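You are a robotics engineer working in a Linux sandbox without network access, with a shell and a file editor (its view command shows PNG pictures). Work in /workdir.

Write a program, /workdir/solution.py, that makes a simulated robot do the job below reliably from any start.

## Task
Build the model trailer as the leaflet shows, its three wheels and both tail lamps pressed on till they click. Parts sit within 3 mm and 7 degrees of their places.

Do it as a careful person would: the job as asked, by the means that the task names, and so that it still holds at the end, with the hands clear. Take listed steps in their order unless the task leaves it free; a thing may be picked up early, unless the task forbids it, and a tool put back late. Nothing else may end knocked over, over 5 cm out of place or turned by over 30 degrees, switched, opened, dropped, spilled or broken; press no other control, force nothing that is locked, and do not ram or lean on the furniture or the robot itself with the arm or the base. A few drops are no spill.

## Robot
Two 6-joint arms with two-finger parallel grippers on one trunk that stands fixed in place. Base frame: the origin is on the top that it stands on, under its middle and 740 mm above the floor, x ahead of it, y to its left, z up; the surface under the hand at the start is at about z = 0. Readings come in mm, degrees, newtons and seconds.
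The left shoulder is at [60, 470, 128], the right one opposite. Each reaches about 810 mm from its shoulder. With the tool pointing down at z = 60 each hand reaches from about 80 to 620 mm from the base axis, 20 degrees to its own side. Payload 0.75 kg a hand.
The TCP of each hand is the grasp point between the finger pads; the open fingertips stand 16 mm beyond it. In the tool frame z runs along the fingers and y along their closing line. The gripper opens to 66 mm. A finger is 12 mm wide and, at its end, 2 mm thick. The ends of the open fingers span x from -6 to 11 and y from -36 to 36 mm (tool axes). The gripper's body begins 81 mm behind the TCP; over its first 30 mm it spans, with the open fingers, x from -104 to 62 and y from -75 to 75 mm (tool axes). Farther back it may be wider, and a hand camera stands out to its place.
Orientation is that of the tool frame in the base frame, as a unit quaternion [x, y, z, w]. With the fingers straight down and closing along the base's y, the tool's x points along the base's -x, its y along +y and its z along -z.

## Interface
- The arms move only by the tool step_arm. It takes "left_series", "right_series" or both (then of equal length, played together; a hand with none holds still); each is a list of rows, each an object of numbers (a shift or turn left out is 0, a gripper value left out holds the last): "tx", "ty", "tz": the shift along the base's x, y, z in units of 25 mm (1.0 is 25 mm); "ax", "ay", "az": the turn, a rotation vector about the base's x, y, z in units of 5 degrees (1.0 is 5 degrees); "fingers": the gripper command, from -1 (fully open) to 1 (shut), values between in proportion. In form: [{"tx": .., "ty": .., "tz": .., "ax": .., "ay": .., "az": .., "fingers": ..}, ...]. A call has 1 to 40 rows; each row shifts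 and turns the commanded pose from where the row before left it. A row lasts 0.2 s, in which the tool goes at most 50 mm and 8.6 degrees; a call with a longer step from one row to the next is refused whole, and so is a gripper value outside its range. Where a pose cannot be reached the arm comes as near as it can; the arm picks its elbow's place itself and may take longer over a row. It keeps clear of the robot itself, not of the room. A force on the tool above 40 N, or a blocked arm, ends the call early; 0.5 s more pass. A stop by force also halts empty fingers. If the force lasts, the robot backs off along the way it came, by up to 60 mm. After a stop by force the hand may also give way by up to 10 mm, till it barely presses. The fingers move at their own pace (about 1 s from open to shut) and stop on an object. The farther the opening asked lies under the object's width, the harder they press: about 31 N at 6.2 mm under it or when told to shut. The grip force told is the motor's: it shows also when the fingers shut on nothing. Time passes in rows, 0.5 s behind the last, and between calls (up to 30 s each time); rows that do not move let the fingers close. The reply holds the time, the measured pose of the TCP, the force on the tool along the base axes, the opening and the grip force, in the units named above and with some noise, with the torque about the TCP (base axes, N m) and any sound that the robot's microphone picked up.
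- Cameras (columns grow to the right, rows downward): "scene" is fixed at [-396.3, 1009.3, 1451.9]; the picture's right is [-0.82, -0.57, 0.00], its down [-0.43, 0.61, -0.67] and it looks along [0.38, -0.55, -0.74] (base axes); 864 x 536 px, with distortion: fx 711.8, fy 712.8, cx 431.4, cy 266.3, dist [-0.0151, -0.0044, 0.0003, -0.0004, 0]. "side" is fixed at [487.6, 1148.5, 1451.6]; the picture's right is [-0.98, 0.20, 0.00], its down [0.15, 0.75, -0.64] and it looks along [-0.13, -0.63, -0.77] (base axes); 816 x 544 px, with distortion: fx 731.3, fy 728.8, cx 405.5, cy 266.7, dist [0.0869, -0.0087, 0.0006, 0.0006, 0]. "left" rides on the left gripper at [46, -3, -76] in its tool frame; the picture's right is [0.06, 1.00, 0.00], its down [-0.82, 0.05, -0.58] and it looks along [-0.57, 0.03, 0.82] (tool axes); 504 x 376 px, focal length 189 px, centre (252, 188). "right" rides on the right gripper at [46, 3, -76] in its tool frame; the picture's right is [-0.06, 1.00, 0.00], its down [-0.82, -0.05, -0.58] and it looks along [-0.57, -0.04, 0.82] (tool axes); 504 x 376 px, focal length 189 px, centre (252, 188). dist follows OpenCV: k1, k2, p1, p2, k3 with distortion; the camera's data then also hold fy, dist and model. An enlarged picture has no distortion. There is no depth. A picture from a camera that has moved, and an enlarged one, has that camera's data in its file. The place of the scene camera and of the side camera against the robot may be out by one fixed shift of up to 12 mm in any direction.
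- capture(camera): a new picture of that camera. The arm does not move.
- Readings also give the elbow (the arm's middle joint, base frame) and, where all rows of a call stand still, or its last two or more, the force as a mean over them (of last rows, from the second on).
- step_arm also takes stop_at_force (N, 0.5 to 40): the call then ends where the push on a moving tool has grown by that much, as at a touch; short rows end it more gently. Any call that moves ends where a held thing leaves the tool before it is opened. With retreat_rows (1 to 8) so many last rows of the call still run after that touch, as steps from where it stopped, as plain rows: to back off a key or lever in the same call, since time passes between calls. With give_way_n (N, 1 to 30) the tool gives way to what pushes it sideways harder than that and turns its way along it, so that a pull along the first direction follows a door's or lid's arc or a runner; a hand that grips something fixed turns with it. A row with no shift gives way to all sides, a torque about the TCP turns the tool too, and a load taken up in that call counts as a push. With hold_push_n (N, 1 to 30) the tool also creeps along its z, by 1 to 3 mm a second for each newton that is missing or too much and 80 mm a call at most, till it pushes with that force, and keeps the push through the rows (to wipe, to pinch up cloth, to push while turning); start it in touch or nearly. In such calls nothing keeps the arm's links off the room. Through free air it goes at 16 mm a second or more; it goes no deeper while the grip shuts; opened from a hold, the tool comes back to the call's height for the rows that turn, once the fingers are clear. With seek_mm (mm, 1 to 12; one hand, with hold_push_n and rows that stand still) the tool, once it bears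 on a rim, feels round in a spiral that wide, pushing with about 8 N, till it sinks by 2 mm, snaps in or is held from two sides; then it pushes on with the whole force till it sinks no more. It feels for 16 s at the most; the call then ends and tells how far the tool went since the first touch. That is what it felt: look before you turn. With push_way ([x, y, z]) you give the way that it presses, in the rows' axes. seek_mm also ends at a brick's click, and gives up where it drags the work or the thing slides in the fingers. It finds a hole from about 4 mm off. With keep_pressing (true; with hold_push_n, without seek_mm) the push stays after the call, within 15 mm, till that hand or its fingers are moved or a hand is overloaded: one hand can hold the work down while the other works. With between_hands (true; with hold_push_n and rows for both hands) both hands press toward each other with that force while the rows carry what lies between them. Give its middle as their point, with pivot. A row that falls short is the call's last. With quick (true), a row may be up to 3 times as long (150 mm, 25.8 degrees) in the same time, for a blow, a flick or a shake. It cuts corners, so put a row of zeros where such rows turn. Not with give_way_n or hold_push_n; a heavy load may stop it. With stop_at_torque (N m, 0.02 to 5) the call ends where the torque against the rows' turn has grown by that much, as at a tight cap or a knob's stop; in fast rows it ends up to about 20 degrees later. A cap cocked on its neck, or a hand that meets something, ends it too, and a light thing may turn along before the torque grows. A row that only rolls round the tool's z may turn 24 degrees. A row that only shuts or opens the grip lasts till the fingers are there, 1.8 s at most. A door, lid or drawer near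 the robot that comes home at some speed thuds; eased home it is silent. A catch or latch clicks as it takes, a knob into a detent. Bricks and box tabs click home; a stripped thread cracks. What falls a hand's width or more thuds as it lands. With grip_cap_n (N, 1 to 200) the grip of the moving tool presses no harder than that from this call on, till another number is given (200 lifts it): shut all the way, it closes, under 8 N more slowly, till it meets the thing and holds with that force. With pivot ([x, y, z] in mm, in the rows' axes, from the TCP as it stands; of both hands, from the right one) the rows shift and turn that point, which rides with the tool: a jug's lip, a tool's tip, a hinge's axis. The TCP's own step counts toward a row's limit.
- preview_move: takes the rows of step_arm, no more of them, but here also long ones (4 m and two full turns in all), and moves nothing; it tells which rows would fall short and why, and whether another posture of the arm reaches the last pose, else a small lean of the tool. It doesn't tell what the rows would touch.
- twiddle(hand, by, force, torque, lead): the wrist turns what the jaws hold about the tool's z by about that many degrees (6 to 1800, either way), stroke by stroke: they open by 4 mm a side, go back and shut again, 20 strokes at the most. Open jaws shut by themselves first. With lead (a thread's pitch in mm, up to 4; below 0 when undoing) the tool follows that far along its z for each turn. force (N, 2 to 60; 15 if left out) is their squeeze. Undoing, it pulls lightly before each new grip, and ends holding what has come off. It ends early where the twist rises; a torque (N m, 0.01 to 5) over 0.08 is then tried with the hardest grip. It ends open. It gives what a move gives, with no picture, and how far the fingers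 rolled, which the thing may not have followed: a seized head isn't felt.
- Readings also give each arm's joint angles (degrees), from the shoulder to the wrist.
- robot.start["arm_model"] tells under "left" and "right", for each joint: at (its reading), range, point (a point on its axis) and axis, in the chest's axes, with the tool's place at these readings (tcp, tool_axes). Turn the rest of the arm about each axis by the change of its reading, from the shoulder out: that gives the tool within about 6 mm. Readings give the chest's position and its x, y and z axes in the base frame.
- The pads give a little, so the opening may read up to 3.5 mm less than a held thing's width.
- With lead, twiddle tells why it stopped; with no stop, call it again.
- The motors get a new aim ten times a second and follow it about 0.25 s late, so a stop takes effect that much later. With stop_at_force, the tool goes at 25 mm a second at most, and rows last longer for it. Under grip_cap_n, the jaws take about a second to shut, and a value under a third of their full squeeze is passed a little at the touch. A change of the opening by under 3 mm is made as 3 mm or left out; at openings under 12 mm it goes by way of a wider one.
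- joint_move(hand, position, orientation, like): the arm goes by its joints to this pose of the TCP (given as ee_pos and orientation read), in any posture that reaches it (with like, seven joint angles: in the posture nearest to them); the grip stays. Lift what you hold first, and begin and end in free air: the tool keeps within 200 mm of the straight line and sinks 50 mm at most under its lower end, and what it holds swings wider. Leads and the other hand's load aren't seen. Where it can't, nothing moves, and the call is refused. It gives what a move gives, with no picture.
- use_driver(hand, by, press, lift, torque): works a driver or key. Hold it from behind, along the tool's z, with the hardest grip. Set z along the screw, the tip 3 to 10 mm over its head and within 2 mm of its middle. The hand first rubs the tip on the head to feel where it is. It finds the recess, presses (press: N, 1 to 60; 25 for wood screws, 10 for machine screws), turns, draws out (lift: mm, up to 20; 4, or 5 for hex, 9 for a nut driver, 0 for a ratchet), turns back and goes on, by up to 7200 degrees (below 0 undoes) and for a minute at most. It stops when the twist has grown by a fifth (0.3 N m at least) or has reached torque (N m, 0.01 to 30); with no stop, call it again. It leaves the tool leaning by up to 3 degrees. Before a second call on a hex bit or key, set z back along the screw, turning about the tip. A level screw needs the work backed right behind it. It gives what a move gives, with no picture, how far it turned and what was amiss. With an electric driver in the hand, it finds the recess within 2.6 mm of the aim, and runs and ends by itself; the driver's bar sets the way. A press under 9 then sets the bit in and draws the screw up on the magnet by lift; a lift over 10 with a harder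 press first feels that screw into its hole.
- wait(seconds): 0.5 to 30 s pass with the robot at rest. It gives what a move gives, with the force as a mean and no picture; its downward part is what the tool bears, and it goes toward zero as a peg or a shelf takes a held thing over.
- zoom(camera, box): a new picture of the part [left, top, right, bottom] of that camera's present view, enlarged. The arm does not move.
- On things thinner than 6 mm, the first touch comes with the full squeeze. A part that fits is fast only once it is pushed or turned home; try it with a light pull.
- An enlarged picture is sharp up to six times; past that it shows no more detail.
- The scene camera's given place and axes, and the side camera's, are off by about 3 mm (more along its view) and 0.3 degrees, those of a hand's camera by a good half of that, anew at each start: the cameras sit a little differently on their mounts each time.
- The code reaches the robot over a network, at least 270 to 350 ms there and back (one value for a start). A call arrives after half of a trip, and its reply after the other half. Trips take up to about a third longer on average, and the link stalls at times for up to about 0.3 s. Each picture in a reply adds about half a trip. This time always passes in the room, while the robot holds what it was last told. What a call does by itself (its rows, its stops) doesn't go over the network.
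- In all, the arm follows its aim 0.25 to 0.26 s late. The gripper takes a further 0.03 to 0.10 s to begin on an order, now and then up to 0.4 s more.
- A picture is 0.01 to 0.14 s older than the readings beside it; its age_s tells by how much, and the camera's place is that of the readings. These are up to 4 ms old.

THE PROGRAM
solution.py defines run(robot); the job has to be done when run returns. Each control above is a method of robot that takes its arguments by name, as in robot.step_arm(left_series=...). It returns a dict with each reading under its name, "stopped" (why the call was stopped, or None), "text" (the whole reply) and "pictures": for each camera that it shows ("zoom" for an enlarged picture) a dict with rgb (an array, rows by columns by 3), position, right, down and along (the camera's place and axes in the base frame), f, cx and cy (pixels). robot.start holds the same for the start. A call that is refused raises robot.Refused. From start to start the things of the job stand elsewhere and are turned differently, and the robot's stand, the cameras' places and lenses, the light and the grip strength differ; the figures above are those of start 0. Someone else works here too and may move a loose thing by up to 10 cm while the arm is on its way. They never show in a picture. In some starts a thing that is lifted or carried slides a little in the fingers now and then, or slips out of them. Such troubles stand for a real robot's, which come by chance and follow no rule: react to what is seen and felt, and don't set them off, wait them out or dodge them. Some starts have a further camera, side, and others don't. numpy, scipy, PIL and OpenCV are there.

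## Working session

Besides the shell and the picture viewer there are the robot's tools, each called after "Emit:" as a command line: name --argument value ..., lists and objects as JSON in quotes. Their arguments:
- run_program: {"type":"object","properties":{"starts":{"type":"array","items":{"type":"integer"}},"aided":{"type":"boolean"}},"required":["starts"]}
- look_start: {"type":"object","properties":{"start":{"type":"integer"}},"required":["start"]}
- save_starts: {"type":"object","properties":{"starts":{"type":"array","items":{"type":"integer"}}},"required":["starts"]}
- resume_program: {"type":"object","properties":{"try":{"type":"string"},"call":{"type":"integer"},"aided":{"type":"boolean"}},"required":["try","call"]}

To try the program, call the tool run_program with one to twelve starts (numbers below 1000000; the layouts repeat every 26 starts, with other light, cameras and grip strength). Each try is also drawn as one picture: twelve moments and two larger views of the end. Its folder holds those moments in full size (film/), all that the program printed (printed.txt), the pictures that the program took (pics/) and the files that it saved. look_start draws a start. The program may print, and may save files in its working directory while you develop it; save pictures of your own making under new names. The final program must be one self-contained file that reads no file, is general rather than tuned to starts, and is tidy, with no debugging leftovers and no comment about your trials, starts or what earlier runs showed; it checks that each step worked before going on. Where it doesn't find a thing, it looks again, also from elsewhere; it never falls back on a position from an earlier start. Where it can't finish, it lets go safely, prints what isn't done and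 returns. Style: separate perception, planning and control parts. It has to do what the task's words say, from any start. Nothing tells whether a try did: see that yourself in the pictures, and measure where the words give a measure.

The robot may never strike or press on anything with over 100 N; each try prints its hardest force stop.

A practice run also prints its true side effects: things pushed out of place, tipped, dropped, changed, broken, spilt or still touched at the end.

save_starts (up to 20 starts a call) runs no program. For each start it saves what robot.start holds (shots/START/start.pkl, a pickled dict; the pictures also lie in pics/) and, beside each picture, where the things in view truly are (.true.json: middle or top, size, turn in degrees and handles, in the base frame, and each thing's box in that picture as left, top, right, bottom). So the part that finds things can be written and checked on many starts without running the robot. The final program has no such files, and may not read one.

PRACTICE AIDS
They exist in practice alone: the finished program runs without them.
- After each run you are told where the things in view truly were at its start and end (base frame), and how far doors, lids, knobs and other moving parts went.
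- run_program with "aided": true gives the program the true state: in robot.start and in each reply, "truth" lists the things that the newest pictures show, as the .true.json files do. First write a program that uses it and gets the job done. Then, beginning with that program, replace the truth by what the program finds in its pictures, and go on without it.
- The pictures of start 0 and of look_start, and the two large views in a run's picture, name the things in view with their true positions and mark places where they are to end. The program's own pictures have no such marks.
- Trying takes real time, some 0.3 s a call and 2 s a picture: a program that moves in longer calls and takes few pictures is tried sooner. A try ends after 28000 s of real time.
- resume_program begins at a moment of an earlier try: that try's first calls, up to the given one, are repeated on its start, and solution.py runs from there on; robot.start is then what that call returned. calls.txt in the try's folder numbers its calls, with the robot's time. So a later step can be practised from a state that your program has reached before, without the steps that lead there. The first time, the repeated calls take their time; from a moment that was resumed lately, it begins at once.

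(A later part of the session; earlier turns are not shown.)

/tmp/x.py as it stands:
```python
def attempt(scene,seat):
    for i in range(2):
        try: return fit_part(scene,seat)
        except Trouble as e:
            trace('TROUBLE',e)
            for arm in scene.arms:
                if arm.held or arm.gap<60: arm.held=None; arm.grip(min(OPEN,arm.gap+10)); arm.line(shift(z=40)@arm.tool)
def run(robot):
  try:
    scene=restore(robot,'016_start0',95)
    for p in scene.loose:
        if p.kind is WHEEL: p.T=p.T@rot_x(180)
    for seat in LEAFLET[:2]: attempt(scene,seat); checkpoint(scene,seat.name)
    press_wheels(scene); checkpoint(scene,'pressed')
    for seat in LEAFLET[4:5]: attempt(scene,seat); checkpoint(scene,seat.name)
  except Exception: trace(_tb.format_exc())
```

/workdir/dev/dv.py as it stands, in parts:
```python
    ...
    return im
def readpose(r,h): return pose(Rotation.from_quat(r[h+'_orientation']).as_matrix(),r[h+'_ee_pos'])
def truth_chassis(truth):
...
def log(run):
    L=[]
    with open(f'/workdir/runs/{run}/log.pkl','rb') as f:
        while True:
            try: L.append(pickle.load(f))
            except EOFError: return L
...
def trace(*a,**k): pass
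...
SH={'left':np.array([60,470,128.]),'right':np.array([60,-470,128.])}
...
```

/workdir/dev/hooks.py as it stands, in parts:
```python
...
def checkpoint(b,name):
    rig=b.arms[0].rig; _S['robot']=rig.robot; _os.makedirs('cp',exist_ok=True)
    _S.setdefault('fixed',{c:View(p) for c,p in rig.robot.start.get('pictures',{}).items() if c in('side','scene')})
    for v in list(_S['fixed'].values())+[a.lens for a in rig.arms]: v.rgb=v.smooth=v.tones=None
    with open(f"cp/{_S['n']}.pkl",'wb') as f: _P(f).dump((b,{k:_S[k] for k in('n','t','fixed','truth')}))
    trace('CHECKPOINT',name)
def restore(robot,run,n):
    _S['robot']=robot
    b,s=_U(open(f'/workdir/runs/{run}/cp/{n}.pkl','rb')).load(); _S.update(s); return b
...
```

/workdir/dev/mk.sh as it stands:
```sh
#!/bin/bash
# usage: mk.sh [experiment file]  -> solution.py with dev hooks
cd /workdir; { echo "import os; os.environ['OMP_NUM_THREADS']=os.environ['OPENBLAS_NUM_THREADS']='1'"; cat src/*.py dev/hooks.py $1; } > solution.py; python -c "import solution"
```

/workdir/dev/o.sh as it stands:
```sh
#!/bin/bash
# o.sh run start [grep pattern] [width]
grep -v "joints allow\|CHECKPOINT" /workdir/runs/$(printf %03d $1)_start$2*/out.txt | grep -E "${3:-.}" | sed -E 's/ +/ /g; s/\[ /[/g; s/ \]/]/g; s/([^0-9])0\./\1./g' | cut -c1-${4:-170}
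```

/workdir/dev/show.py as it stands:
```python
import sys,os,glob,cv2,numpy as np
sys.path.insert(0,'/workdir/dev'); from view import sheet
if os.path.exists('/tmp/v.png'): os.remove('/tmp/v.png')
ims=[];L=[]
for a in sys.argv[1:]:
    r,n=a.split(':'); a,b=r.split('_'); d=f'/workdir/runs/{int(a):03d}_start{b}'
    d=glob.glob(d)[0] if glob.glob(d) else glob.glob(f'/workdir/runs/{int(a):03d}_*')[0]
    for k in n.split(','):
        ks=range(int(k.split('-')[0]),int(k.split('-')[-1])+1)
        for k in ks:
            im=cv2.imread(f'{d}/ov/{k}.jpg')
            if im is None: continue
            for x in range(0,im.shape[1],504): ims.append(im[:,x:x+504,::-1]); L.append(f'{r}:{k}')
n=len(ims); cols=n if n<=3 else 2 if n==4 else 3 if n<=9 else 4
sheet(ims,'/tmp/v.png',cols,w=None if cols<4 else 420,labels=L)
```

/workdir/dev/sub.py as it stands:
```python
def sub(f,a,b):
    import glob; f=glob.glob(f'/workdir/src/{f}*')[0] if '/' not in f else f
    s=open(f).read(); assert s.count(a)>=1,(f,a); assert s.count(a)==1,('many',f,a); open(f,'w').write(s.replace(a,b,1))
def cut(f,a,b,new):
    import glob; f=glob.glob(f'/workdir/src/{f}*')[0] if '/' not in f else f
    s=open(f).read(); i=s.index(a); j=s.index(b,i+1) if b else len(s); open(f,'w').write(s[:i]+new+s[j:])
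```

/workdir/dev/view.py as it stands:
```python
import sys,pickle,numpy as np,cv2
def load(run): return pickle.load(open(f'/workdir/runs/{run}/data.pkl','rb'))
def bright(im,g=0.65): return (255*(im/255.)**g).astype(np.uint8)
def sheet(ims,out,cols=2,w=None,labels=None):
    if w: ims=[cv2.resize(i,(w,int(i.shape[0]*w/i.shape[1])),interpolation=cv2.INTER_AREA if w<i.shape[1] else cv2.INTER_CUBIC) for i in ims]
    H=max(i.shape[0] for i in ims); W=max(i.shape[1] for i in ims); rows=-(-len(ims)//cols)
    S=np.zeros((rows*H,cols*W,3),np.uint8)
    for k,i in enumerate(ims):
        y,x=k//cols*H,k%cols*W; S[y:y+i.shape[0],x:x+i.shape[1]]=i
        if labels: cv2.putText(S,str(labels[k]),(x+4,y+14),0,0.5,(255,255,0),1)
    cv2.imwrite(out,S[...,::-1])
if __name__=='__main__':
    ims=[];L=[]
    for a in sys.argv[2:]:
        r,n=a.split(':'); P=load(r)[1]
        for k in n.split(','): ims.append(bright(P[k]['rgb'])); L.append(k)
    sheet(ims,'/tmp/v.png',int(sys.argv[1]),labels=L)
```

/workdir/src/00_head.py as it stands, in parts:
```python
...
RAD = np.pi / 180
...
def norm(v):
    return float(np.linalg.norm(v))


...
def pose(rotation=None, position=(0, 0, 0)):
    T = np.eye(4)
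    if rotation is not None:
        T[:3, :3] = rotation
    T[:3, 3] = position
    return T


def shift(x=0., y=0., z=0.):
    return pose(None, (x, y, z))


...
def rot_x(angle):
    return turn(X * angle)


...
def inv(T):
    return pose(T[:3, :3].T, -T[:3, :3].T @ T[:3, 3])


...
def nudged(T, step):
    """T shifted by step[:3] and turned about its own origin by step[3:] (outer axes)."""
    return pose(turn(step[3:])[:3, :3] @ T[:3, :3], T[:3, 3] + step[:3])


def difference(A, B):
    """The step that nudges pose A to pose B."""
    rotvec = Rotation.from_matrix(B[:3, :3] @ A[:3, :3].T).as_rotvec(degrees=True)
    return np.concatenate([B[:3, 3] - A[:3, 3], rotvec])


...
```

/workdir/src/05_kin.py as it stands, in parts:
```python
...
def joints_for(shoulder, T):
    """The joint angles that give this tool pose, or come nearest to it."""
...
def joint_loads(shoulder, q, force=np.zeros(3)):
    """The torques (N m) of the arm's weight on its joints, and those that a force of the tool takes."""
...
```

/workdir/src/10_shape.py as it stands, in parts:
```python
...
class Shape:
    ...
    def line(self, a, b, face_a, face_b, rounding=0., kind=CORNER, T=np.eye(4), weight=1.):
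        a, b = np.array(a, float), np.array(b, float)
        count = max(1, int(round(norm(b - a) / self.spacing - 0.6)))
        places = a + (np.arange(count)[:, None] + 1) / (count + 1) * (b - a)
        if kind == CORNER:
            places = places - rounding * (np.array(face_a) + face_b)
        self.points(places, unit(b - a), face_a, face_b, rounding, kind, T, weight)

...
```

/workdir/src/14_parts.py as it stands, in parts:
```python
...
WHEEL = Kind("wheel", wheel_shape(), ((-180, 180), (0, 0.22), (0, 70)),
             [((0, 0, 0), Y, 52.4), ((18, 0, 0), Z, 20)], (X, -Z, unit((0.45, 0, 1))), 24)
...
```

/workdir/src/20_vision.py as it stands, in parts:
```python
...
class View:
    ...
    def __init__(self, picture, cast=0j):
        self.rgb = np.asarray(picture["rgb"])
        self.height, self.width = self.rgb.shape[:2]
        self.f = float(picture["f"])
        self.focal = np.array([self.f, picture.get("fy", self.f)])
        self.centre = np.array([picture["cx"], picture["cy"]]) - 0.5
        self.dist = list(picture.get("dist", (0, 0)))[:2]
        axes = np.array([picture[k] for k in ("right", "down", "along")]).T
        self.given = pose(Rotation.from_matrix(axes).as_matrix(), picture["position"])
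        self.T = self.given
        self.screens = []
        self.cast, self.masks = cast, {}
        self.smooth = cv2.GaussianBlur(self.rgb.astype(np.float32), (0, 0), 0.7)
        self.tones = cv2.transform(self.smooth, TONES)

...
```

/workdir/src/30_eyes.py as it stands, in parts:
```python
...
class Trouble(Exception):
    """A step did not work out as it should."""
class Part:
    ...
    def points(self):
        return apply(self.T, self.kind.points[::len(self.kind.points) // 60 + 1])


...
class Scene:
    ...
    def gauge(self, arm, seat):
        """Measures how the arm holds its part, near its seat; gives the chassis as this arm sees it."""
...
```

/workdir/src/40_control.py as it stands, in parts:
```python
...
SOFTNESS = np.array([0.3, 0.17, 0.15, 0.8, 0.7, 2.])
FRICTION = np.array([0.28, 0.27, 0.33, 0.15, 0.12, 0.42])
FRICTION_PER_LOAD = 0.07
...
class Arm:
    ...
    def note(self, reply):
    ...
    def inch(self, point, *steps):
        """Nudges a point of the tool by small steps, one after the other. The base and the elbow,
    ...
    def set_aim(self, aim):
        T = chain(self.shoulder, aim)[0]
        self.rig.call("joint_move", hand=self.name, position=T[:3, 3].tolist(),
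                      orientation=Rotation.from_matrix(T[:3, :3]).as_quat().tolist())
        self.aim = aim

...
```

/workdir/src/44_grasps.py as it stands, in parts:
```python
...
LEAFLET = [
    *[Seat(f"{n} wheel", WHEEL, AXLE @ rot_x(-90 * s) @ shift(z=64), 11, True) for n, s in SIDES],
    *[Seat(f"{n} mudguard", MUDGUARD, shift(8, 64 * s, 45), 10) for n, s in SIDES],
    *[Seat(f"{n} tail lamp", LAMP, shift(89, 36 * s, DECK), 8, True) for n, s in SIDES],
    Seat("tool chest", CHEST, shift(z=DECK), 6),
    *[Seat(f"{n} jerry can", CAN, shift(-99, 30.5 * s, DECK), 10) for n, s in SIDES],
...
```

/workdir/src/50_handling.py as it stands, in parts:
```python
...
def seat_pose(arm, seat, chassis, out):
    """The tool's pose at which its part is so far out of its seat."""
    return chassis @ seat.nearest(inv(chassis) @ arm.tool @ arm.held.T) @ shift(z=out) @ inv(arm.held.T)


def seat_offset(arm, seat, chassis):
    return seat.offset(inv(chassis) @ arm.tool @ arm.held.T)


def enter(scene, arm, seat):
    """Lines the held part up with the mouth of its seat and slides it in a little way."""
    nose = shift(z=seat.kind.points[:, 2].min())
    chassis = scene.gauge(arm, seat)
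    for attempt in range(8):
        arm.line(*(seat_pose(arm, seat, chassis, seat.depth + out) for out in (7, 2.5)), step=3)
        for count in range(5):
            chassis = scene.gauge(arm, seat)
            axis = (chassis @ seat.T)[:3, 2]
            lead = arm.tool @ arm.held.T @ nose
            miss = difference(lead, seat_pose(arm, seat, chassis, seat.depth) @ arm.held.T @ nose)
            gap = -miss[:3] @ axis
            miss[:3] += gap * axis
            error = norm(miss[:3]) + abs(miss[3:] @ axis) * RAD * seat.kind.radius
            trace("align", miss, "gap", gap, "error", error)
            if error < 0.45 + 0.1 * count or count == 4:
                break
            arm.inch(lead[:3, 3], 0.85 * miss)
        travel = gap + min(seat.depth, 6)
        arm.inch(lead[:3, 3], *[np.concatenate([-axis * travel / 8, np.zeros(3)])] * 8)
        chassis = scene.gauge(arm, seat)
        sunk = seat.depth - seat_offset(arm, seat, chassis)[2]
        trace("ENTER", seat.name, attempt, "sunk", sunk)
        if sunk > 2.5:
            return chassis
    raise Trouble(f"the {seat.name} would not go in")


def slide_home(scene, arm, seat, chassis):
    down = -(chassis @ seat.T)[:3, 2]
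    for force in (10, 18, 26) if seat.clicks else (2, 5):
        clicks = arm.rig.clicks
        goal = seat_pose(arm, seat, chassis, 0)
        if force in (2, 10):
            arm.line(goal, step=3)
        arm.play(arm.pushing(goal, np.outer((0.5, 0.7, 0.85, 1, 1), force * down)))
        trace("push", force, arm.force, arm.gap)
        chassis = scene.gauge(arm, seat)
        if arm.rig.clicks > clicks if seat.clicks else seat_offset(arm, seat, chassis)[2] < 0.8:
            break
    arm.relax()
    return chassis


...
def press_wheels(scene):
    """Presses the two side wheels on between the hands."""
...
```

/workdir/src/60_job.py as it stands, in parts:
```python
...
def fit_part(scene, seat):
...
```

```bash
cd /workdir; ls runs | tail -2; dev/o.sh 17 0 "." 150 | grep -v "align" | head -90
```

```text
016_start4
017_start0
#95 196s === plan left wheel left 36.13 20 [-1. . .] [-67. 17. 100. . 65. -67.]
#99 210s refit wheel 1.03 [.43 -.23 2.01 2.25 -3.51 .12] [ov1]
#102 216s gripped 19.00 20 miss [.93 -.43 .78 -.01 -.44 -.12] moved [-.1 -.39 -.29 -.07 -.1 -.15]
#105 225s track right .91 668 [-.1 -.24 .07 .03 .08 .14] [ov2]
#111 229s gauge .96 off [-.59 -1.29 23.01 -1.03 .48 .] inhand [-2.31 .7 .13 -.63 1.23 -.17] [.94 .9] moved [-.01 .03 -.01] cams [-.36 .14 .29 -.22] [o
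#116 233s gauge .94 off [.94 .41 12.97 -.01 -.08 .] inhand [.04 -.02 .23 .06 3.19 .1] [.94 .9] moved [-.01 .06 -.02] cams [-.03 -.16 .32 -.18] [ov4]
#121 237s gauge .91 off [.17 -.36 12.2 .27 .17 .] inhand [-.13 -.01 .1 .07 .6 -.08] [.94 .9] moved [-.32 .09 -.] cams [.21 -.19 .11 -.21] [ov5]
#126 242s gauge .89 off [.11 -1.36 9.87 .84 -.13 -.] inhand [.11 .02 -.01 -.13 -.86 .05] [.94 .9] moved [.09 -.26 .09] cams [-.18 -.21 .23 -.23] [ov6]
#126 242s ENTER left wheel 0 sunk 1.13
#131 247s gauge .93 off [.7 .22 13.09 -.18 .21 -.] inhand [-.01 -. -.03 -.09 3.06 -.15] [.94 .91] moved [-.06 .04 .01] cams [.39 -.52 .25 -.2] [ov7]
#136 250s gauge .92 off [.09 -.17 12.68 -.3 .35 -.] inhand [-.06 .05 -.03 -.21 .7 -.21] [.93 .9] moved [.05 .03 -.01] cams [.35 -.39 .44 -.16] [ov8]
#141 256s gauge .91 off [. -.63 9.12 .42 .16 .] inhand [.05 .06 .04 -.29 .84 -.07] [.93 .89] moved [.07 -.29 .03] cams [.06 -.31 .24 -.18] [ov9]
#141 256s ENTER left wheel 1 sunk 1.88
#146 260s gauge .92 off [.3 .45 12.9 -.04 -.09 -.] inhand [.06 -. -.12 -.1 -2.62 -.01] [.94 .9] moved [.43 -.06 -.01] cams [-.26 -.18 .36 -.18] [ov10]
#151 264s gauge .92 off [-.03 -.85 12.79 -.04 .33 .] inhand [-.09 .02 .04 -.06 .64 -.14] [.93 .88] moved [-.08 .02 -.01] cams [-.18 -.35 .32 -.14] [ov
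#156 268s gauge .93 off [.32 -.79 14.37 -.51 .26 .] inhand [.1 .02 -.01 -.16 -2.95 .07] [.94 .91] moved [.04 -.03 -.] cams [-.16 -.06 .42 -.16] [ov12]
#161 271s gauge .95 off [.38 -.34 14.3 -.6 .01 -.] inhand [-.01 .02 .04 -.11 3.48 -.11] [.93 .9] moved [-.01 -. .01] cams [-.21 -.15 .04 -.17] [ov13]
#166 276s gauge .96 off [-.37 -.31 9.16 1.93 -.86 -.] inhand [.01 .01 -.21 .16 3.32 -.14] [.94 .91] moved [.72 -3.1 .65] cams [-.11 -.26 .49 -.16] [ov
#166 276s ENTER left wheel 2 sunk 1.84
#171 281s gauge .96 off [.02 1.35 12.48 -.31 .13 .] inhand [.06 -.01 -. -.06 2.62 -.09] [.93 .9] moved [.02 .07 -.01] cams [-.34 -.45 .33 -.17] [ov15]
#176 284s gauge .96 off [.07 -.48 12.78 -.5 .12 .] inhand [-.06 -.01 .12 .13 2.95 -.07] [.94 .91] moved [. -.05 -.] cams [-.48 -.38 .45 -.15] [ov16]
#181 288s gauge .94 off [-.18 -.72 13.34 -.63 -.04 -.] inhand [-. -.01 .05 -. -1.79 .05] [.93 .9] moved [-. -. .] cams [-.52 -.32 .46 -.13] [ov17]
#186 292s gauge .94 off [-.2 -.14 12.69 -.29 -.32 .] inhand [-.11 -.03 .15 .1 .39 -.01] [.93 .89] moved [.01 -.01 .02] cams [-.15 -.38 .15 -.14] [ov18
#191 297s gauge .93 off [-.31 -.36 9.22 1.61 -.55 .] inhand [.08 -.01 -.12 .08 -.49 .06] [.93 .92] moved [.51 -2.49 .47] cams [-.12 -.07 .36 -.12] [ov
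#191 297s ENTER left wheel 3 sunk 1.78
#196 302s gauge .97 off [-.62 1.41 12.5 .05 .02 .] inhand [.11 -.04 -.19 .07 3.65 -.07] [.93 .9] moved [.02 -. .01] cams [-.35 -.27 .31 -.18] [ov20]
#201 305s gauge .93 off [-.56 .22 12.57 .09 . -.] inhand [-.2 -.03 .18 .2 .31 -.05] [.93 .9] moved [. -.02 -.] cams [-.24 -.3 .44 -.13] [ov21]
#206 309s gauge .94 off [.69 -.21 12.54 .17 .13 -.] inhand [.01 -.02 .09 .08 .39 .05] [.93 .9] moved [. -.06 .] cams [-.1 -.43 .2 -.17] [ov22]
#211 312s gauge .94 off [.36 -.61 12.8 .22 -.06 .] inhand [.06 . -.06 .06 .24 .05] [.93 .89] moved [. .01 -.01] cams [-.15 -.38 .15 -.16] [ov23]
#216 317s gauge .92 off [-.1 -1.45 9.66 1.13 -.14 -.] inhand [-. . .07 . -.17 .02] [.93 .91] moved [.09 -.42 .16] cams [-.1 -.22 .36 -.13] [ov24]
#216 317s ENTER left wheel 4 sunk 1.34
#221 322s gauge .95 off [.47 .87 12.32 -.14 -.01 .] inhand [.11 -.03 -.17 -.02 3.78 -.05] [.93 .89] moved [.01 -.07 -.01] cams [-.17 -.31 .3 -.14] [ov
#226 326s gauge .94 off [-.01 -.01 11.99 .04 .28 .] inhand [-.11 -.01 .13 .11 .42 -.02] [.93 .89] moved [-.01 . .01] cams [-.14 -.29 .28 -.14] [ov26]
#231 331s gauge .90 off [.01 -.89 6.47 1.49 .04 -.] inhand [.05 -.01 -.05 .09 -.95 .09] [.93 .88] moved [.01 -.04 .02] cams [-.37 -.45 .32 -.12] [ov27
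#231 331s ENTER left wheel 5 sunk 4.53
#239 342s inspect left wheel 1.04 off [-.09 -.67 1.3 3.52 -.74 .] [.94 .89] moved [. -.08 .04] cams [-.35 -.19 .18 -.1] [ov28]
#239 342s === plan right wheel left 36.56 20 [-1. . .] [-72. 44. 56. . 84. -74.]
#243 356s refit wheel 1.00 [-1.11 .06 1.89 -1.69 4.09 .12] [ov29]
#246 363s gripped 19.00 20 miss [.61 -1.16 .14 -.19 .06 -.15] moved [.12 .52 -.34 .17 .14 .18]
#249 372s track right .85 628 [.48 .12 .27 .06 .07 .1] [ov30]
#255 376s gauge .99 off [-1.91 1.26 18.91 -1.75 .02 -.] inhand [-2.1 .73 .18 -1.23 1.86 -.07] [.89 .86] moved [. .22 -.08] cams [-.31 -.18 -.06 -.07] 
#260 380s gauge .99 off [.32 .14 12.39 -.09 .15 .] inhand [-.08 .05 .37 -.21 .21 -.09] [.9 .86] moved [.04 -.2 .02] cams [-.41 .12 -.36 -.06] [ov32]
#265 385s gauge 1.00 off [-.18 .81 9.46 -4.16 -.36 -.] inhand [.09 -.02 -.11 -.03 -1.38 .02] [.89 .87] moved [-.25 1.65 -.57] cams [-.18 .21 -.23 -.14
#265 385s ENTER right wheel 0 sunk 1.54
#270 390s gauge 1.01 off [-.01 -4.77 11.84 2.21 -.13 .] inhand [-.02 -.03 .05 .31 -.65 -.01] [.89 .85] moved [-.17 .17 -.27] cams [-.51 .04 -.33 -.05]
#275 394s gauge .99 off [-.75 -4.47 14.15 3.05 -.07 .] inhand [-.04 -.07 -.39 .13 1.4 -.15] [.89 .86] moved [-.05 .17 -.01] cams [-.24 -.02 -.27 -.06]
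#280 397s gauge 1.02 off [.62 1.1 12.67 2.26 .27 .] inhand [.12 .04 .08 -.08 -.64 .07] [.88 .86] moved [.05 -.03 .04] cams [-.34 .02 -.07 -.04] [ov36]
#285 401s gauge 1.02 off [-.37 .91 13.03 2.34 -.19 .] inhand [-.07 .01 .35 -.07 -2.1 -.04] [.89 .86] moved [-.02 .09 -.02] cams [-.45 .21 -.42 -.08] [
#290 405s gauge .98 off [.17 -.06 12.23 2.2 .11 .] inhand [.03 .01 .14 .04 -.55 .07] [.88 .87] moved [. .06 -.01] cams [-.4 -.01 -.17 -.05] [ov38]
#295 410s gauge .99 off [-1. -3.96 11.21 1.52 -1.09 -.] inhand [.02 -.07 -.22 .12 -1.66 .03] [.88 .85] moved [-.34 2.8 -1.01] cams [-.17 .17 -.03 -.1]
#295 410s ENTER right wheel 1 sunk -.21
#300 414s gauge 1.02 off [-.16 -.07 12.66 -.3 .06 -.] inhand [-.03 -.02 .1 .01 .24 -.09] [.89 .88] moved [-.06 .25 -.06] cams [-.28 -.21 -.15 -.07] [o
#305 420s gauge 1.04 off [-.49 -.62 10.29 -1.51 -.44 .] inhand [-.01 -.03 -.11 .14 -1.27 -.01] [.89 .87] moved [-.21 1.63 -.64] cams [-.18 .16 -.02 -.
#305 420s ENTER right wheel 2 sunk .71
#310 424s gauge 1.00 off [-.04 -1.11 12.1 .34 .05 -.] inhand [.03 -.01 .17 .04 .16 .02] [.89 .88] moved [-.01 .12 .] cams [-.27 .01 -.18 -.11] [ov42]
#315 428s gauge 1.02 off [-.21 -2.01 12.46 .42 -.05 .] inhand [-.03 .01 -.16 -.02 2.52 -.12] [.89 .87] moved [. -.09 -.05] cams [-.25 .21 -.29 -.07] [
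#320 432s gauge 1.03 off [-.47 -1.92 13.45 .65 -. .] inhand [-.01 .01 -.12 .09 1.53 -.11] [.88 .87] moved [.11 .13 .01] cams [-.49 -.34 -.23 -.09] [ov
#325 435s gauge 1.03 off [.07 .77 13.81 .64 .11 .] inhand [-.1 -.04 . .11 .67 -.02] [.89 .87] moved [.02 -.1 .02] cams [-.48 -.09 -.12 -.13] [ov45]
#330 439s gauge 1.04 off [.28 -.08 13.58 .45 -.08 .] inhand [.14 -.01 -.04 -.02 -1.72 .05] [.89 .87] moved [-.03 -.18 .01] cams [-.15 .19 .15 -.09] [o
#335 444s gauge 1.05 off [.06 .98 9.86 -.7 -.46 .] inhand [-.01 -.04 .14 -.01 -1.13 .03] [.9 .87] moved [.04 .79 -.24] cams [-.2 .42 .03 -.09] [ov47]
#335 444s ENTER right wheel 3 sunk 1.14
#340 449s gauge 1.02 off [-.2 .29 11.98 .06 .29 -.] inhand [.04 .01 .18 .03 .23 -.02] [.9 .87] moved [-.02 . .02] cams [-.59 .28 .1 -.09] [ov48]
#345 454s gauge 1.03 off [-.36 .15 9.73 -2.6 -.43 -.] inhand [-.07 -.02 -.18 .09 1.96 -.01] [.84 .89] moved [-.37 2. -.83] cams [.03 .16 .24 -.2] [ov4
#345 454s ENTER right wheel 4 sunk 1.27
#350 459s gauge 1.02 off [.51 -2.93 11.59 1.45 .18 -.] inhand [.02 -.01 .16 .05 1.09 -.04] [.88 .87] moved [-.02 -.05 -.04] cams [-.26 .31 -.09 -.12] 
#355 462s gauge 1.02 off [.02 -5.18 12.65 1.75 .11 .] inhand [.09 -.03 -.27 .1 1.31 .] [.88 .86] moved [.03 .07 .] cams [-.32 .13 .12 -.09] [ov51]
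#360 466s gauge 1.03 off [-.93 .08 13.13 1.65 -.23 -.] inhand [-.08 -.03 -.17 .17 1.37 -.04] [.9 .88] moved [-.03 -. .01] cams [-.22 .18 -.06 -.12] [o
#365 470s gauge 1.04 off [-.12 -.01 12.01 1.26 -.09 .] inhand [.05 .02 .09 -.1 .92 .05] [.9 .86] moved [.03 -.01 -.] cams [-.14 .22 .31 -.13] [ov53]
#370 474s gauge 1.05 off [.03 .35 9.5 .51 .09 -.] inhand [-.15 .04 .2 -.11 -.56 -.04] [.9 .87] moved [-.01 .06 -.01] cams [-.19 .19 -. -.14] [ov54]
#370 474s ENTER right wheel 5 sunk 1.50
#375 479s gauge 1.03 off [.65 .5 12.15 .07 .17 -.] inhand [.07 -.03 .21 .07 .25 .08] [.9 .87] moved [.02 .15 -.04] cams [-.35 .1 .05 -.15] [ov55]
#380 483s gauge 1.01 off [-.52 -.81 11.74 .05 .34 -.] inhand [.14 -.05 -.06 .07 1.21 .11] [.9 .88] moved [-.01 .04 .] cams [-.43 .08 .05 -.14] [ov56]
#385 487s gauge 1.02 off [.62 -2.01 12.98 .3 -.05 .] inhand [-.06 .04 -.09 -.03 1.34 -.03] [.9 .87] moved [-.02 -.03 .] cams [-.4 .04 .05 -.12] [ov57]
#390 490s gauge 1.04 off [-.82 -2.27 13.19 .38 -.05 .] inhand [-.05 -.02 -.22 .09 1.97 -.06] [.89 .87] moved [.01 -.04 -.01] cams [-.32 .18 .25 -.13] 
#395 494s gauge 1.03 off [-.03 1.57 13.55 .19 -.06 .] inhand [-.05 .01 .07 -.01 1.37 .] [.9 .88] moved [.02 .01 -.] cams [-.39 .18 .15 -.1] [ov59]
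#400 499s gauge 1.05 off [-.1 .98 9.55 -1.58 -.66 -.] inhand [.02 .02 -.02 -.14 1.66 -.03] [.91 .87] moved [-.12 1.82 -.61] cams [-.32 .23 .18 -.1] [o
#400 499s ENTER right wheel 6 sunk 1.45
#405 504s gauge 1.03 off [.74 -.7 12.84 .35 .25 -.] inhand [-.01 -.06 .27 .22 -.03 .14] [.9 .87] moved [.03 .11 .01] cams [-.28 .02 .19 -.09] [ov61]
#410 507s gauge 1.01 off [-.03 -2.63 13.45 .46 -.1 .] inhand [.1 .01 -.11 -.03 1.33 -.02] [.9 .87] moved [. -.04 -.01] cams [-.41 . .16 -.13] [ov62]
#415 511s gauge 1.02 off [-.89 -2.14 15.39 .99 -.16 .] inhand [-.15 .02 -.26 .11 .59 -.1] [.9 .88] moved [. .05 -.] cams [-.49 .05 .23 -.09] [ov63]
#420 514s gauge 1.02 off [. 1.47 13.37 .32 .16 -.] inhand [.07 -.03 -.05 .07 1.78 .14] [.91 .88] moved [-.01 -.04 .01] cams [-.47 .12 .14 -.1] [ov64]
#425 518s gauge 1.04 off [.43 1.08 12.46 -.01 .15 -.] inhand [. .01 .12 -.09 .98 -.03] [.9 .88] moved [. .04 -.01] cams [-.44 -.09 .01 -.09] [ov65]
#430 523s gauge 1.03 off [-.25 1.33 9.88 -.78 -.12 .] inhand [-.15 -.01 .24 .03 .14 -.04] [.91 .87] moved [-.02 .6 -.18] cams [-.43 -.01 .35 -.1] [ov6
#430 523s ENTER right wheel 7 sunk 1.12
#430 523s TROUBLE the right wheel would not go in
#432 529s === plan right wheel left 36.95 20 [-1. . .] [-72. 40. 62. . 81. -70.]
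#435 538s refit wheel .96 [-.75 .5 1.44 .48 3.82 -1.02] [ov67]
#438 544s gripped 19.20 20 miss [1.23 -.65 .49 -.14 -. -.] moved [-.7 .12 -.8 -.08 .07 -.32]
#441 553s track right .87 655 [.48 .19 -.13 .07 .08 .11] [ov68]
#447 558s gauge .35 off [-1.9 -2.21 26.47 .07 -1.9 -.] inhand [-1.55 .27 -1.52 -.36 2.76 -.95] [.86 .78] moved [-.04 -.2 .02] cams [-.71 3.38 .12 -.79
```

```bash
cd /workdir && cat > /tmp/a.py <<'E'
exec(open('/workdir/dev/dv.py').read())
L=log('017_start0'); sh=SH['left']; aim=None; q0=a0=None
for n,tool,kw,r in L:
    if tool=='joint_move' and kw['hand']=='left': aim=pose(Rotation.from_quat(kw['orientation']).as_matrix(),kw['position'])
    elif 'left_series' in kw and aim is not None:
        for row in kw['left_series']: aim=nudged(aim,np.array([row.get(k,0) for k in('tx','ty','tz','ax','ay','az')])*np.repeat([25,5],3))
    else: continue
    q=joints_for(sh,readpose(r,'left')); a=joints_for(sh,aim); w,_=joint_loads(sh,q); band=FRICTION+FRICTION_PER_LOAD*abs(w)
    if 340<=n<=430: print(n,len(kw.get('left_series',[])),'daim',(a-a0)[1:5],'dq',(q-q0)[1:5],'lag/band',((a-q+SOFTNESS*w)/band)[:5],'F',np.array(r['left_contact_force']))
    q0,a0=q,a
print(band)
E
python /tmp/a.py | sed -E 's/ +/ /g; s/\[ /[/g; s/([^0-9])0\./\1./g'
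```

```text
341 9 daim [.35 -.58 .65 1.72] dq [-.18 -.13 .54 1.58] lag/band [.04 -.19 -.47 2.16 2.16] F [-1.1 4.1 -4.2]
346 8 daim [-2.31 3.67 -1.23 -3.93] dq [-1.92 3.37 -1.04 -3.87] lag/band [.74 -.66 .05 .96 1.88] F [4.7 -16.2 -1.2]
351 2 daim [1.24 -.58 .2 -.13] dq [-.06 -.3 .07 .22] lag/band [-.09 .84 -.43 1.82 -.97] F [-5.2 14.6 -1.3]
356 2 daim [.87 . .01 -.18] dq [.53 -.03 .14 -.43] lag/band [-.22 1.24 -.37 .92 1.11] F [.8 3.3 2.4]
361 2 daim [-.34 -. -.34 .18] dq [-. .05 -.11 .35] lag/band [-.26 .84 -.47 -.61 -.28] F [-4.7 12.9 -1.4]
366 9 daim [.29 -. .75 1.64] dq [.15 -.22 .37 .8 ] lag/band [-.04 1. -.08 1.88 6.53] F [2.9 -8.2 2.6]
371 8 daim [-.42 -1.87 -.21 .67] dq [1.09 -1.96 .03 1.34] lag/band [.89 -.73 .06 .29 1.06] F [5.3 -17. -1.2]
376 2 daim [-.05 -.58 .22 -.03] dq [-.05 -.03 .29 .23] lag/band [-.15 -.72 -.88 -.24 -1.04] F [1.5 -.4 -4. ]
381 2 daim [.41 -. -.26 . ] dq [-.21 .11 -.08 -.49] lag/band [-.12 -.01 -1.07 -1.41 2.98] F [.5 -2.5 -1.1]
386 2 daim [.97 -. .28 -.12] dq [-.01 -.12 .11 .09] lag/band [.01 1.11 -.85 -.29 1.24] F [-2.4 8.1 .8]
391 2 daim [.54 . -.32 -.03] dq [.4 -.28 -.11 -.08] lag/band [.03 1.28 -.36 -1.65 1.67] F [-.7 4. 1.8]
396 9 daim [.08 -. .87 2.08] dq [.14 -.09 .46 1.73] lag/band [.43 1.21 -.22 1.06 4.39] F [-.7 2.9 2.7]
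401 8 daim [-2.58 1.73 -.8 -2.46] dq [-.96 1.47 -.74 -2.06] lag/band [.97 -.67 .24 .69 1.32] F [4.9 -15.5 -.5]
406 2 daim [.29 -.58 .23 -.08] dq [-.09 -.17 .07 .11] lag/band [-.12 -.22 -.46 1.78 -.23] F [-1. 5.9 -3.7]
411 2 daim [1.27 . -.01 -.09] dq [-.01 -.05 .03 -.57] lag/band [-.06 1.25 -.38 1.47 3.7 ] F [.6 -3.7 2.5]
416 2 daim [.35 . -.32 -. ] dq [.43 .04 .05 .37] lag/band [-.12 1.17 -.46 -.98 .56] F [-3. 7.3 1.7]
421 2 daim [-.82 -. . .12] dq [.07 -.21 -.11 .54] lag/band [-.14 .15 -.1 -.26 -2.85] F [-2.5 9.5 -2.6]
426 9 daim [.42 -. .8 1.76] dq [.03 -.04 .54 .55] lag/band [.05 .59 -.03 1.39 6.94] F [.2 -2.8 .2]
[.28 .58 .52 .16 .12 .42]
```

```bash
cd /workdir && sed -n '1,2p;95,97p' runs/017_start0/calls.txt | cut -c1-100; cat > /tmp/e.py <<'E'
import sys; sys.path.insert(0,'/workdir/dev')
from sub import *
cut('50','def enter(','def slide_home','''def nose_of(arm):
    """The pose of the held part's leading end."""
    return arm.tool @ arm.held.T @ shift(z=arm.held.kind.points[:, 2].min())


def line_up(scene, arm, seat):
    """Brings the held part over the mouth of its seat; gives the chassis and what is still amiss."""
    for count in range(4):
        chassis = scene.gauge(arm, seat)
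        axis, nose = (chassis @ seat.T)[:3, 2], nose_of(arm)
        miss = difference(nose, seat_pose(arm, seat, chassis, seat.depth) @ inv(arm.tool) @ nose)
        gap = -miss[:3] @ axis
        error = norm(miss[:3] + gap * axis) + abs(miss[3:] @ axis) * RAD * seat.kind.radius
        trace("align", miss, "gap", gap, "error", error)
        if error < 0.6 + 0.15 * count or count == 3:
            return chassis, miss
        miss[:3] += np.clip(gap, 1, 4) * axis
        arm.inch(nose[:3, 3], 0.85 * miss)


def wiggle(axes, travel, width, twist, rows=24):
    """Steps along the -z of these axes that circle ever wider, and at last close in again."""
    share = np.linspace(0, 1, rows + 1)
    size, phase = np.interp(share, (0, 0.1, 0.8, 1), (0, 0.5, 1, 0)), np.arange(rows + 1) * 2 * np.pi / 5
    path = np.stack([width * size * np.cos(phase), width * size * np.sin(phase), -travel * share,
                     0 * size, 0 * size, twist * size * np.sin(0.7 * phase)], 1)
    return np.diff(path, axis=0) @ np.kron(np.eye(2), axes[:3, :3].T)


def enter(scene, arm, seat):
    """Lines the held part up with the mouth of its seat and wiggles it in a little way."""
    chassis = scene.gauge(arm, seat)
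    arm.line(*(seat_pose(arm, seat, chassis, seat.depth + out) for out in (7, 2.5)), step=3)
    for attempt in range(6):
        chassis, miss = line_up(scene, arm, seat)
        width = 1.2 + 0.3 * attempt + 0.4 * seat.sideways
        twist = 0 if seat.kind.round else min(2, 0.6 * width / seat.kind.radius / RAD)
        arm.inch(nose_of(arm)[:3, 3], miss / 2, miss / 2, *wiggle(chassis @ seat.T, min(seat.depth, 7), width, twist))
        chassis = scene.gauge(arm, seat)
        sunk = seat.depth - seat_offset(arm, seat, chassis)[2]
        trace("ENTER", seat.name, attempt, "sunk", sunk, scene.note[2])
        if sunk > 3:
            return chassis
        arm.set_aim(arm.aim)
        arm.inch(nose_of(arm)[:3, 3], *-wiggle(chassis @ seat.T, 7, 0, 0, 3))
    raise Trouble(f"the {seat.name} would not go in")


''')
cut('/tmp/x.py','def run(robot)',None,'''_enter=enter
def enter(scene,arm,seat):
    for k in range(3):
        ch=_enter(scene,arm,seat); arm.set_aim(arm.aim)
        arm.line(seat_pose(arm,seat,ch,seat.depth+9),step=3)
    return _enter(scene,arm,seat)
def run(robot):
  try:
    scene=restore(robot,'016_start0',95)
    for p in scene.loose:
        if p.kind is WHEEL: p.T=p.T@rot_x(180)
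    for seat in LEAFLET[:2]: fit_part(scene,seat); checkpoint(scene,seat.name)
    press_wheels(scene); checkpoint(scene,'pressed')
  except Exception: trace(_tb.format_exc())
''')
E
python /tmp/e.py; dev/mk.sh /tmp/x.py
```

```text
1 1.0 s joint_move
2 2.0 s joint_move
95 196.2 s zoom
96 203.2 s step_arm
97 208.6 s step_arm
```

Emit:
resume_program --try "016_start0" --call 95

```text
start 0: the program ran to its end; ended at 505 s after 260 calls; force stops 0; side effects: none; picture: runs/018_start0/film.png
truly, at the start (base frame, mm): trailer chassis middle [226.0, -16.0, 46.0], turned 41.0 degrees; trailer mudguard middle [472.0, 371.0, 13.0], turned 97.0 degrees; long side board middle [370.0, 350.0, 22.0], turned -90.0 degrees; short end board middle [370.0, 224.0, 22.0], turned -90.0 degrees; jerry can middle [250.0, -220.0, 26.0], turned -125.0 degrees; trailer mudguard middle [157.0, 301.0, 13.0], turned 22.0 degrees; long side board middle [430.0, 350.0, 22.0], turned -90.0 degrees; short end board middle [430.0, 224.0, 22.0], turned -90.0 degrees; jerry can middle [172.0, -206.0, 20.0], turned -178.0 degrees; model gas bottle middle [143.0, -262.0, 19.0], turned 160.0 degrees; model tool chest middle [299.0, -262.0, 18.0], turned -87.0 degrees; roof rack middle [413.0, -326.0, 21.0], turned -87.0 degrees; roof tent case middle [306.0, -382.0, 16.0], turned -87.0 degrees; trailer wheel middle [235.0, 393.0, 32.0], turned -90.0 degrees; trailer wheel middle [235.0, 308.0, 32.0], turned -90.0 degrees; trailer wheel middle [235.0, 223.0, 32.0], turned -90.0 degrees
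truly, at the end (base frame, mm): trailer chassis middle [276.0, 26.0, 46.0], turned 180.0 degrees; trailer mudguard middle [472.0, 371.0, 13.0], turned 97.0 degrees; long side board middle [370.0, 350.0, 22.0], turned -90.0 degrees; short end board middle [370.0, 224.0, 22.0], turned -90.0 degrees; jerry can middle [250.0, -220.0, 26.0], turned -125.0 degrees; trailer mudguard middle [157.0, 301.0, 13.0], turned 22.0 degrees; long side board middle [430.0, 350.0, 22.0], turned -90.0 degrees; short end board middle [430.0, 224.0, 22.0], turned -90.0 degrees; jerry can middle [172.0, -206.0, 20.0], turned -178.0 degrees; model gas bottle middle [143.0, -262.0, 19.0], turned 160.0 degrees; model tool chest middle [299.0, -262.0, 18.0], turned -87.0 degrees; roof rack middle [413.0, -326.0, 21.0], turned -87.0 degrees; roof tent case middle [306.0, -382.0, 16.0], turned -87.0 degrees; trailer wheel middle [211.0, 86.0, 27.0], turned -180.0 degrees; trailer wheel middle [211.0, -35.0, 27.0], turned 0.0 degrees; trailer wheel middle [235.0, 223.0, 32.0], turned -90.0 degrees
```

```bash
cd /workdir; dev/o.sh 18 0 "." 190 | grep -v "align\|gauge" | head -70
```

```text
#95 196s === plan left wheel left 36.13 20 [-1. . .] [-67. 17. 100. . 65. -67.]
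#99 210s refit wheel 1.04 [.37 .24 1.82 1.37 -3.17 .07] [ov1]
#102 216s gripped 19.00 20 miss [1.42 .79 1.18 -.02 -.37 .39] moved [-.01 -.52 -.09 -.02 .02 .16]
#105 225s track right .91 669 [.1 -.06 .06 .02 .04 .09] [ov2]
#121 242s ENTER left wheel 0 sunk 6.05 [-.01 -.25 -.01]
#152 272s ENTER left wheel 0 sunk 4.88 [.04 -1.55 .44]
#173 294s ENTER left wheel 0 sunk 6.07 [.01 .04 -.01]
#199 320s ENTER left wheel 0 sunk 6.02 [.83 -.37 -.27]
#207 332s inspect left wheel 1.03 off [-.04 -.66 1.43 3.42 -.62 .] [.93 .9] moved [-. .47 -.18] cams [.17 -.36 .33 -.11] [ov21]
#207 332s === plan right wheel left 36.66 20 [-1. . .] [-72. 42. 58. . 83. -73.]
#211 345s refit wheel .98 [-1.3 .13 1.57 -.33 4.11 .1] [ov22]
#214 352s gripped 19.00 20 miss [.24 -.9 -.14 -.35 -.1 .02] moved [-.2 .2 -.5 -. . .]
#217 361s track right .85 649 [-.02 .35 -.04 -.01 .07 .13] [ov23]
#248 389s ENTER right wheel 0 sunk 7.03 [.12 .25 -.06]
#279 418s ENTER right wheel 0 sunk 5.80 [.11 .77 -.2]
#310 448s ENTER right wheel 0 sunk 5.24 [-.02 .29 -.03]
#341 478s ENTER right wheel 0 sunk 4.42 [-.1 1.45 -.43]
#349 489s inspect right wheel 1.06 off [.01 .36 1.99 -.53 -.21 .] [.82 .83] moved [-. .27 -.09] cams [.11 .23 -.04 -.07] [ov48]
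#355 504s track left .56 287 [-.91 -1.01 -.27 .05 .29 -.25] [ov49]
#355 504s Traceback (most recent call last):
 File "solution.py", line 2075, in run
 press_wheels(scene); checkpoint(scene,'pressed')
 ~~~~~~~~~~~~^^^^^^^
 File "solution.py", line 1933, in press_wheels
 wheel = scene.track_chassis(arm) @ scene.mounted[seats[arm]]
 ~~~~~~~~~~~~~~~~~~~^^^^^
 File "solution.py", line 1119, in track_chassis
 raise Trouble("the chassis was not seen")
<run_path>.Trouble: the chassis was not seen
```

```bash
cd /workdir && python dev/show.py 18_0:21,48,49
```

```text
(no output)
```

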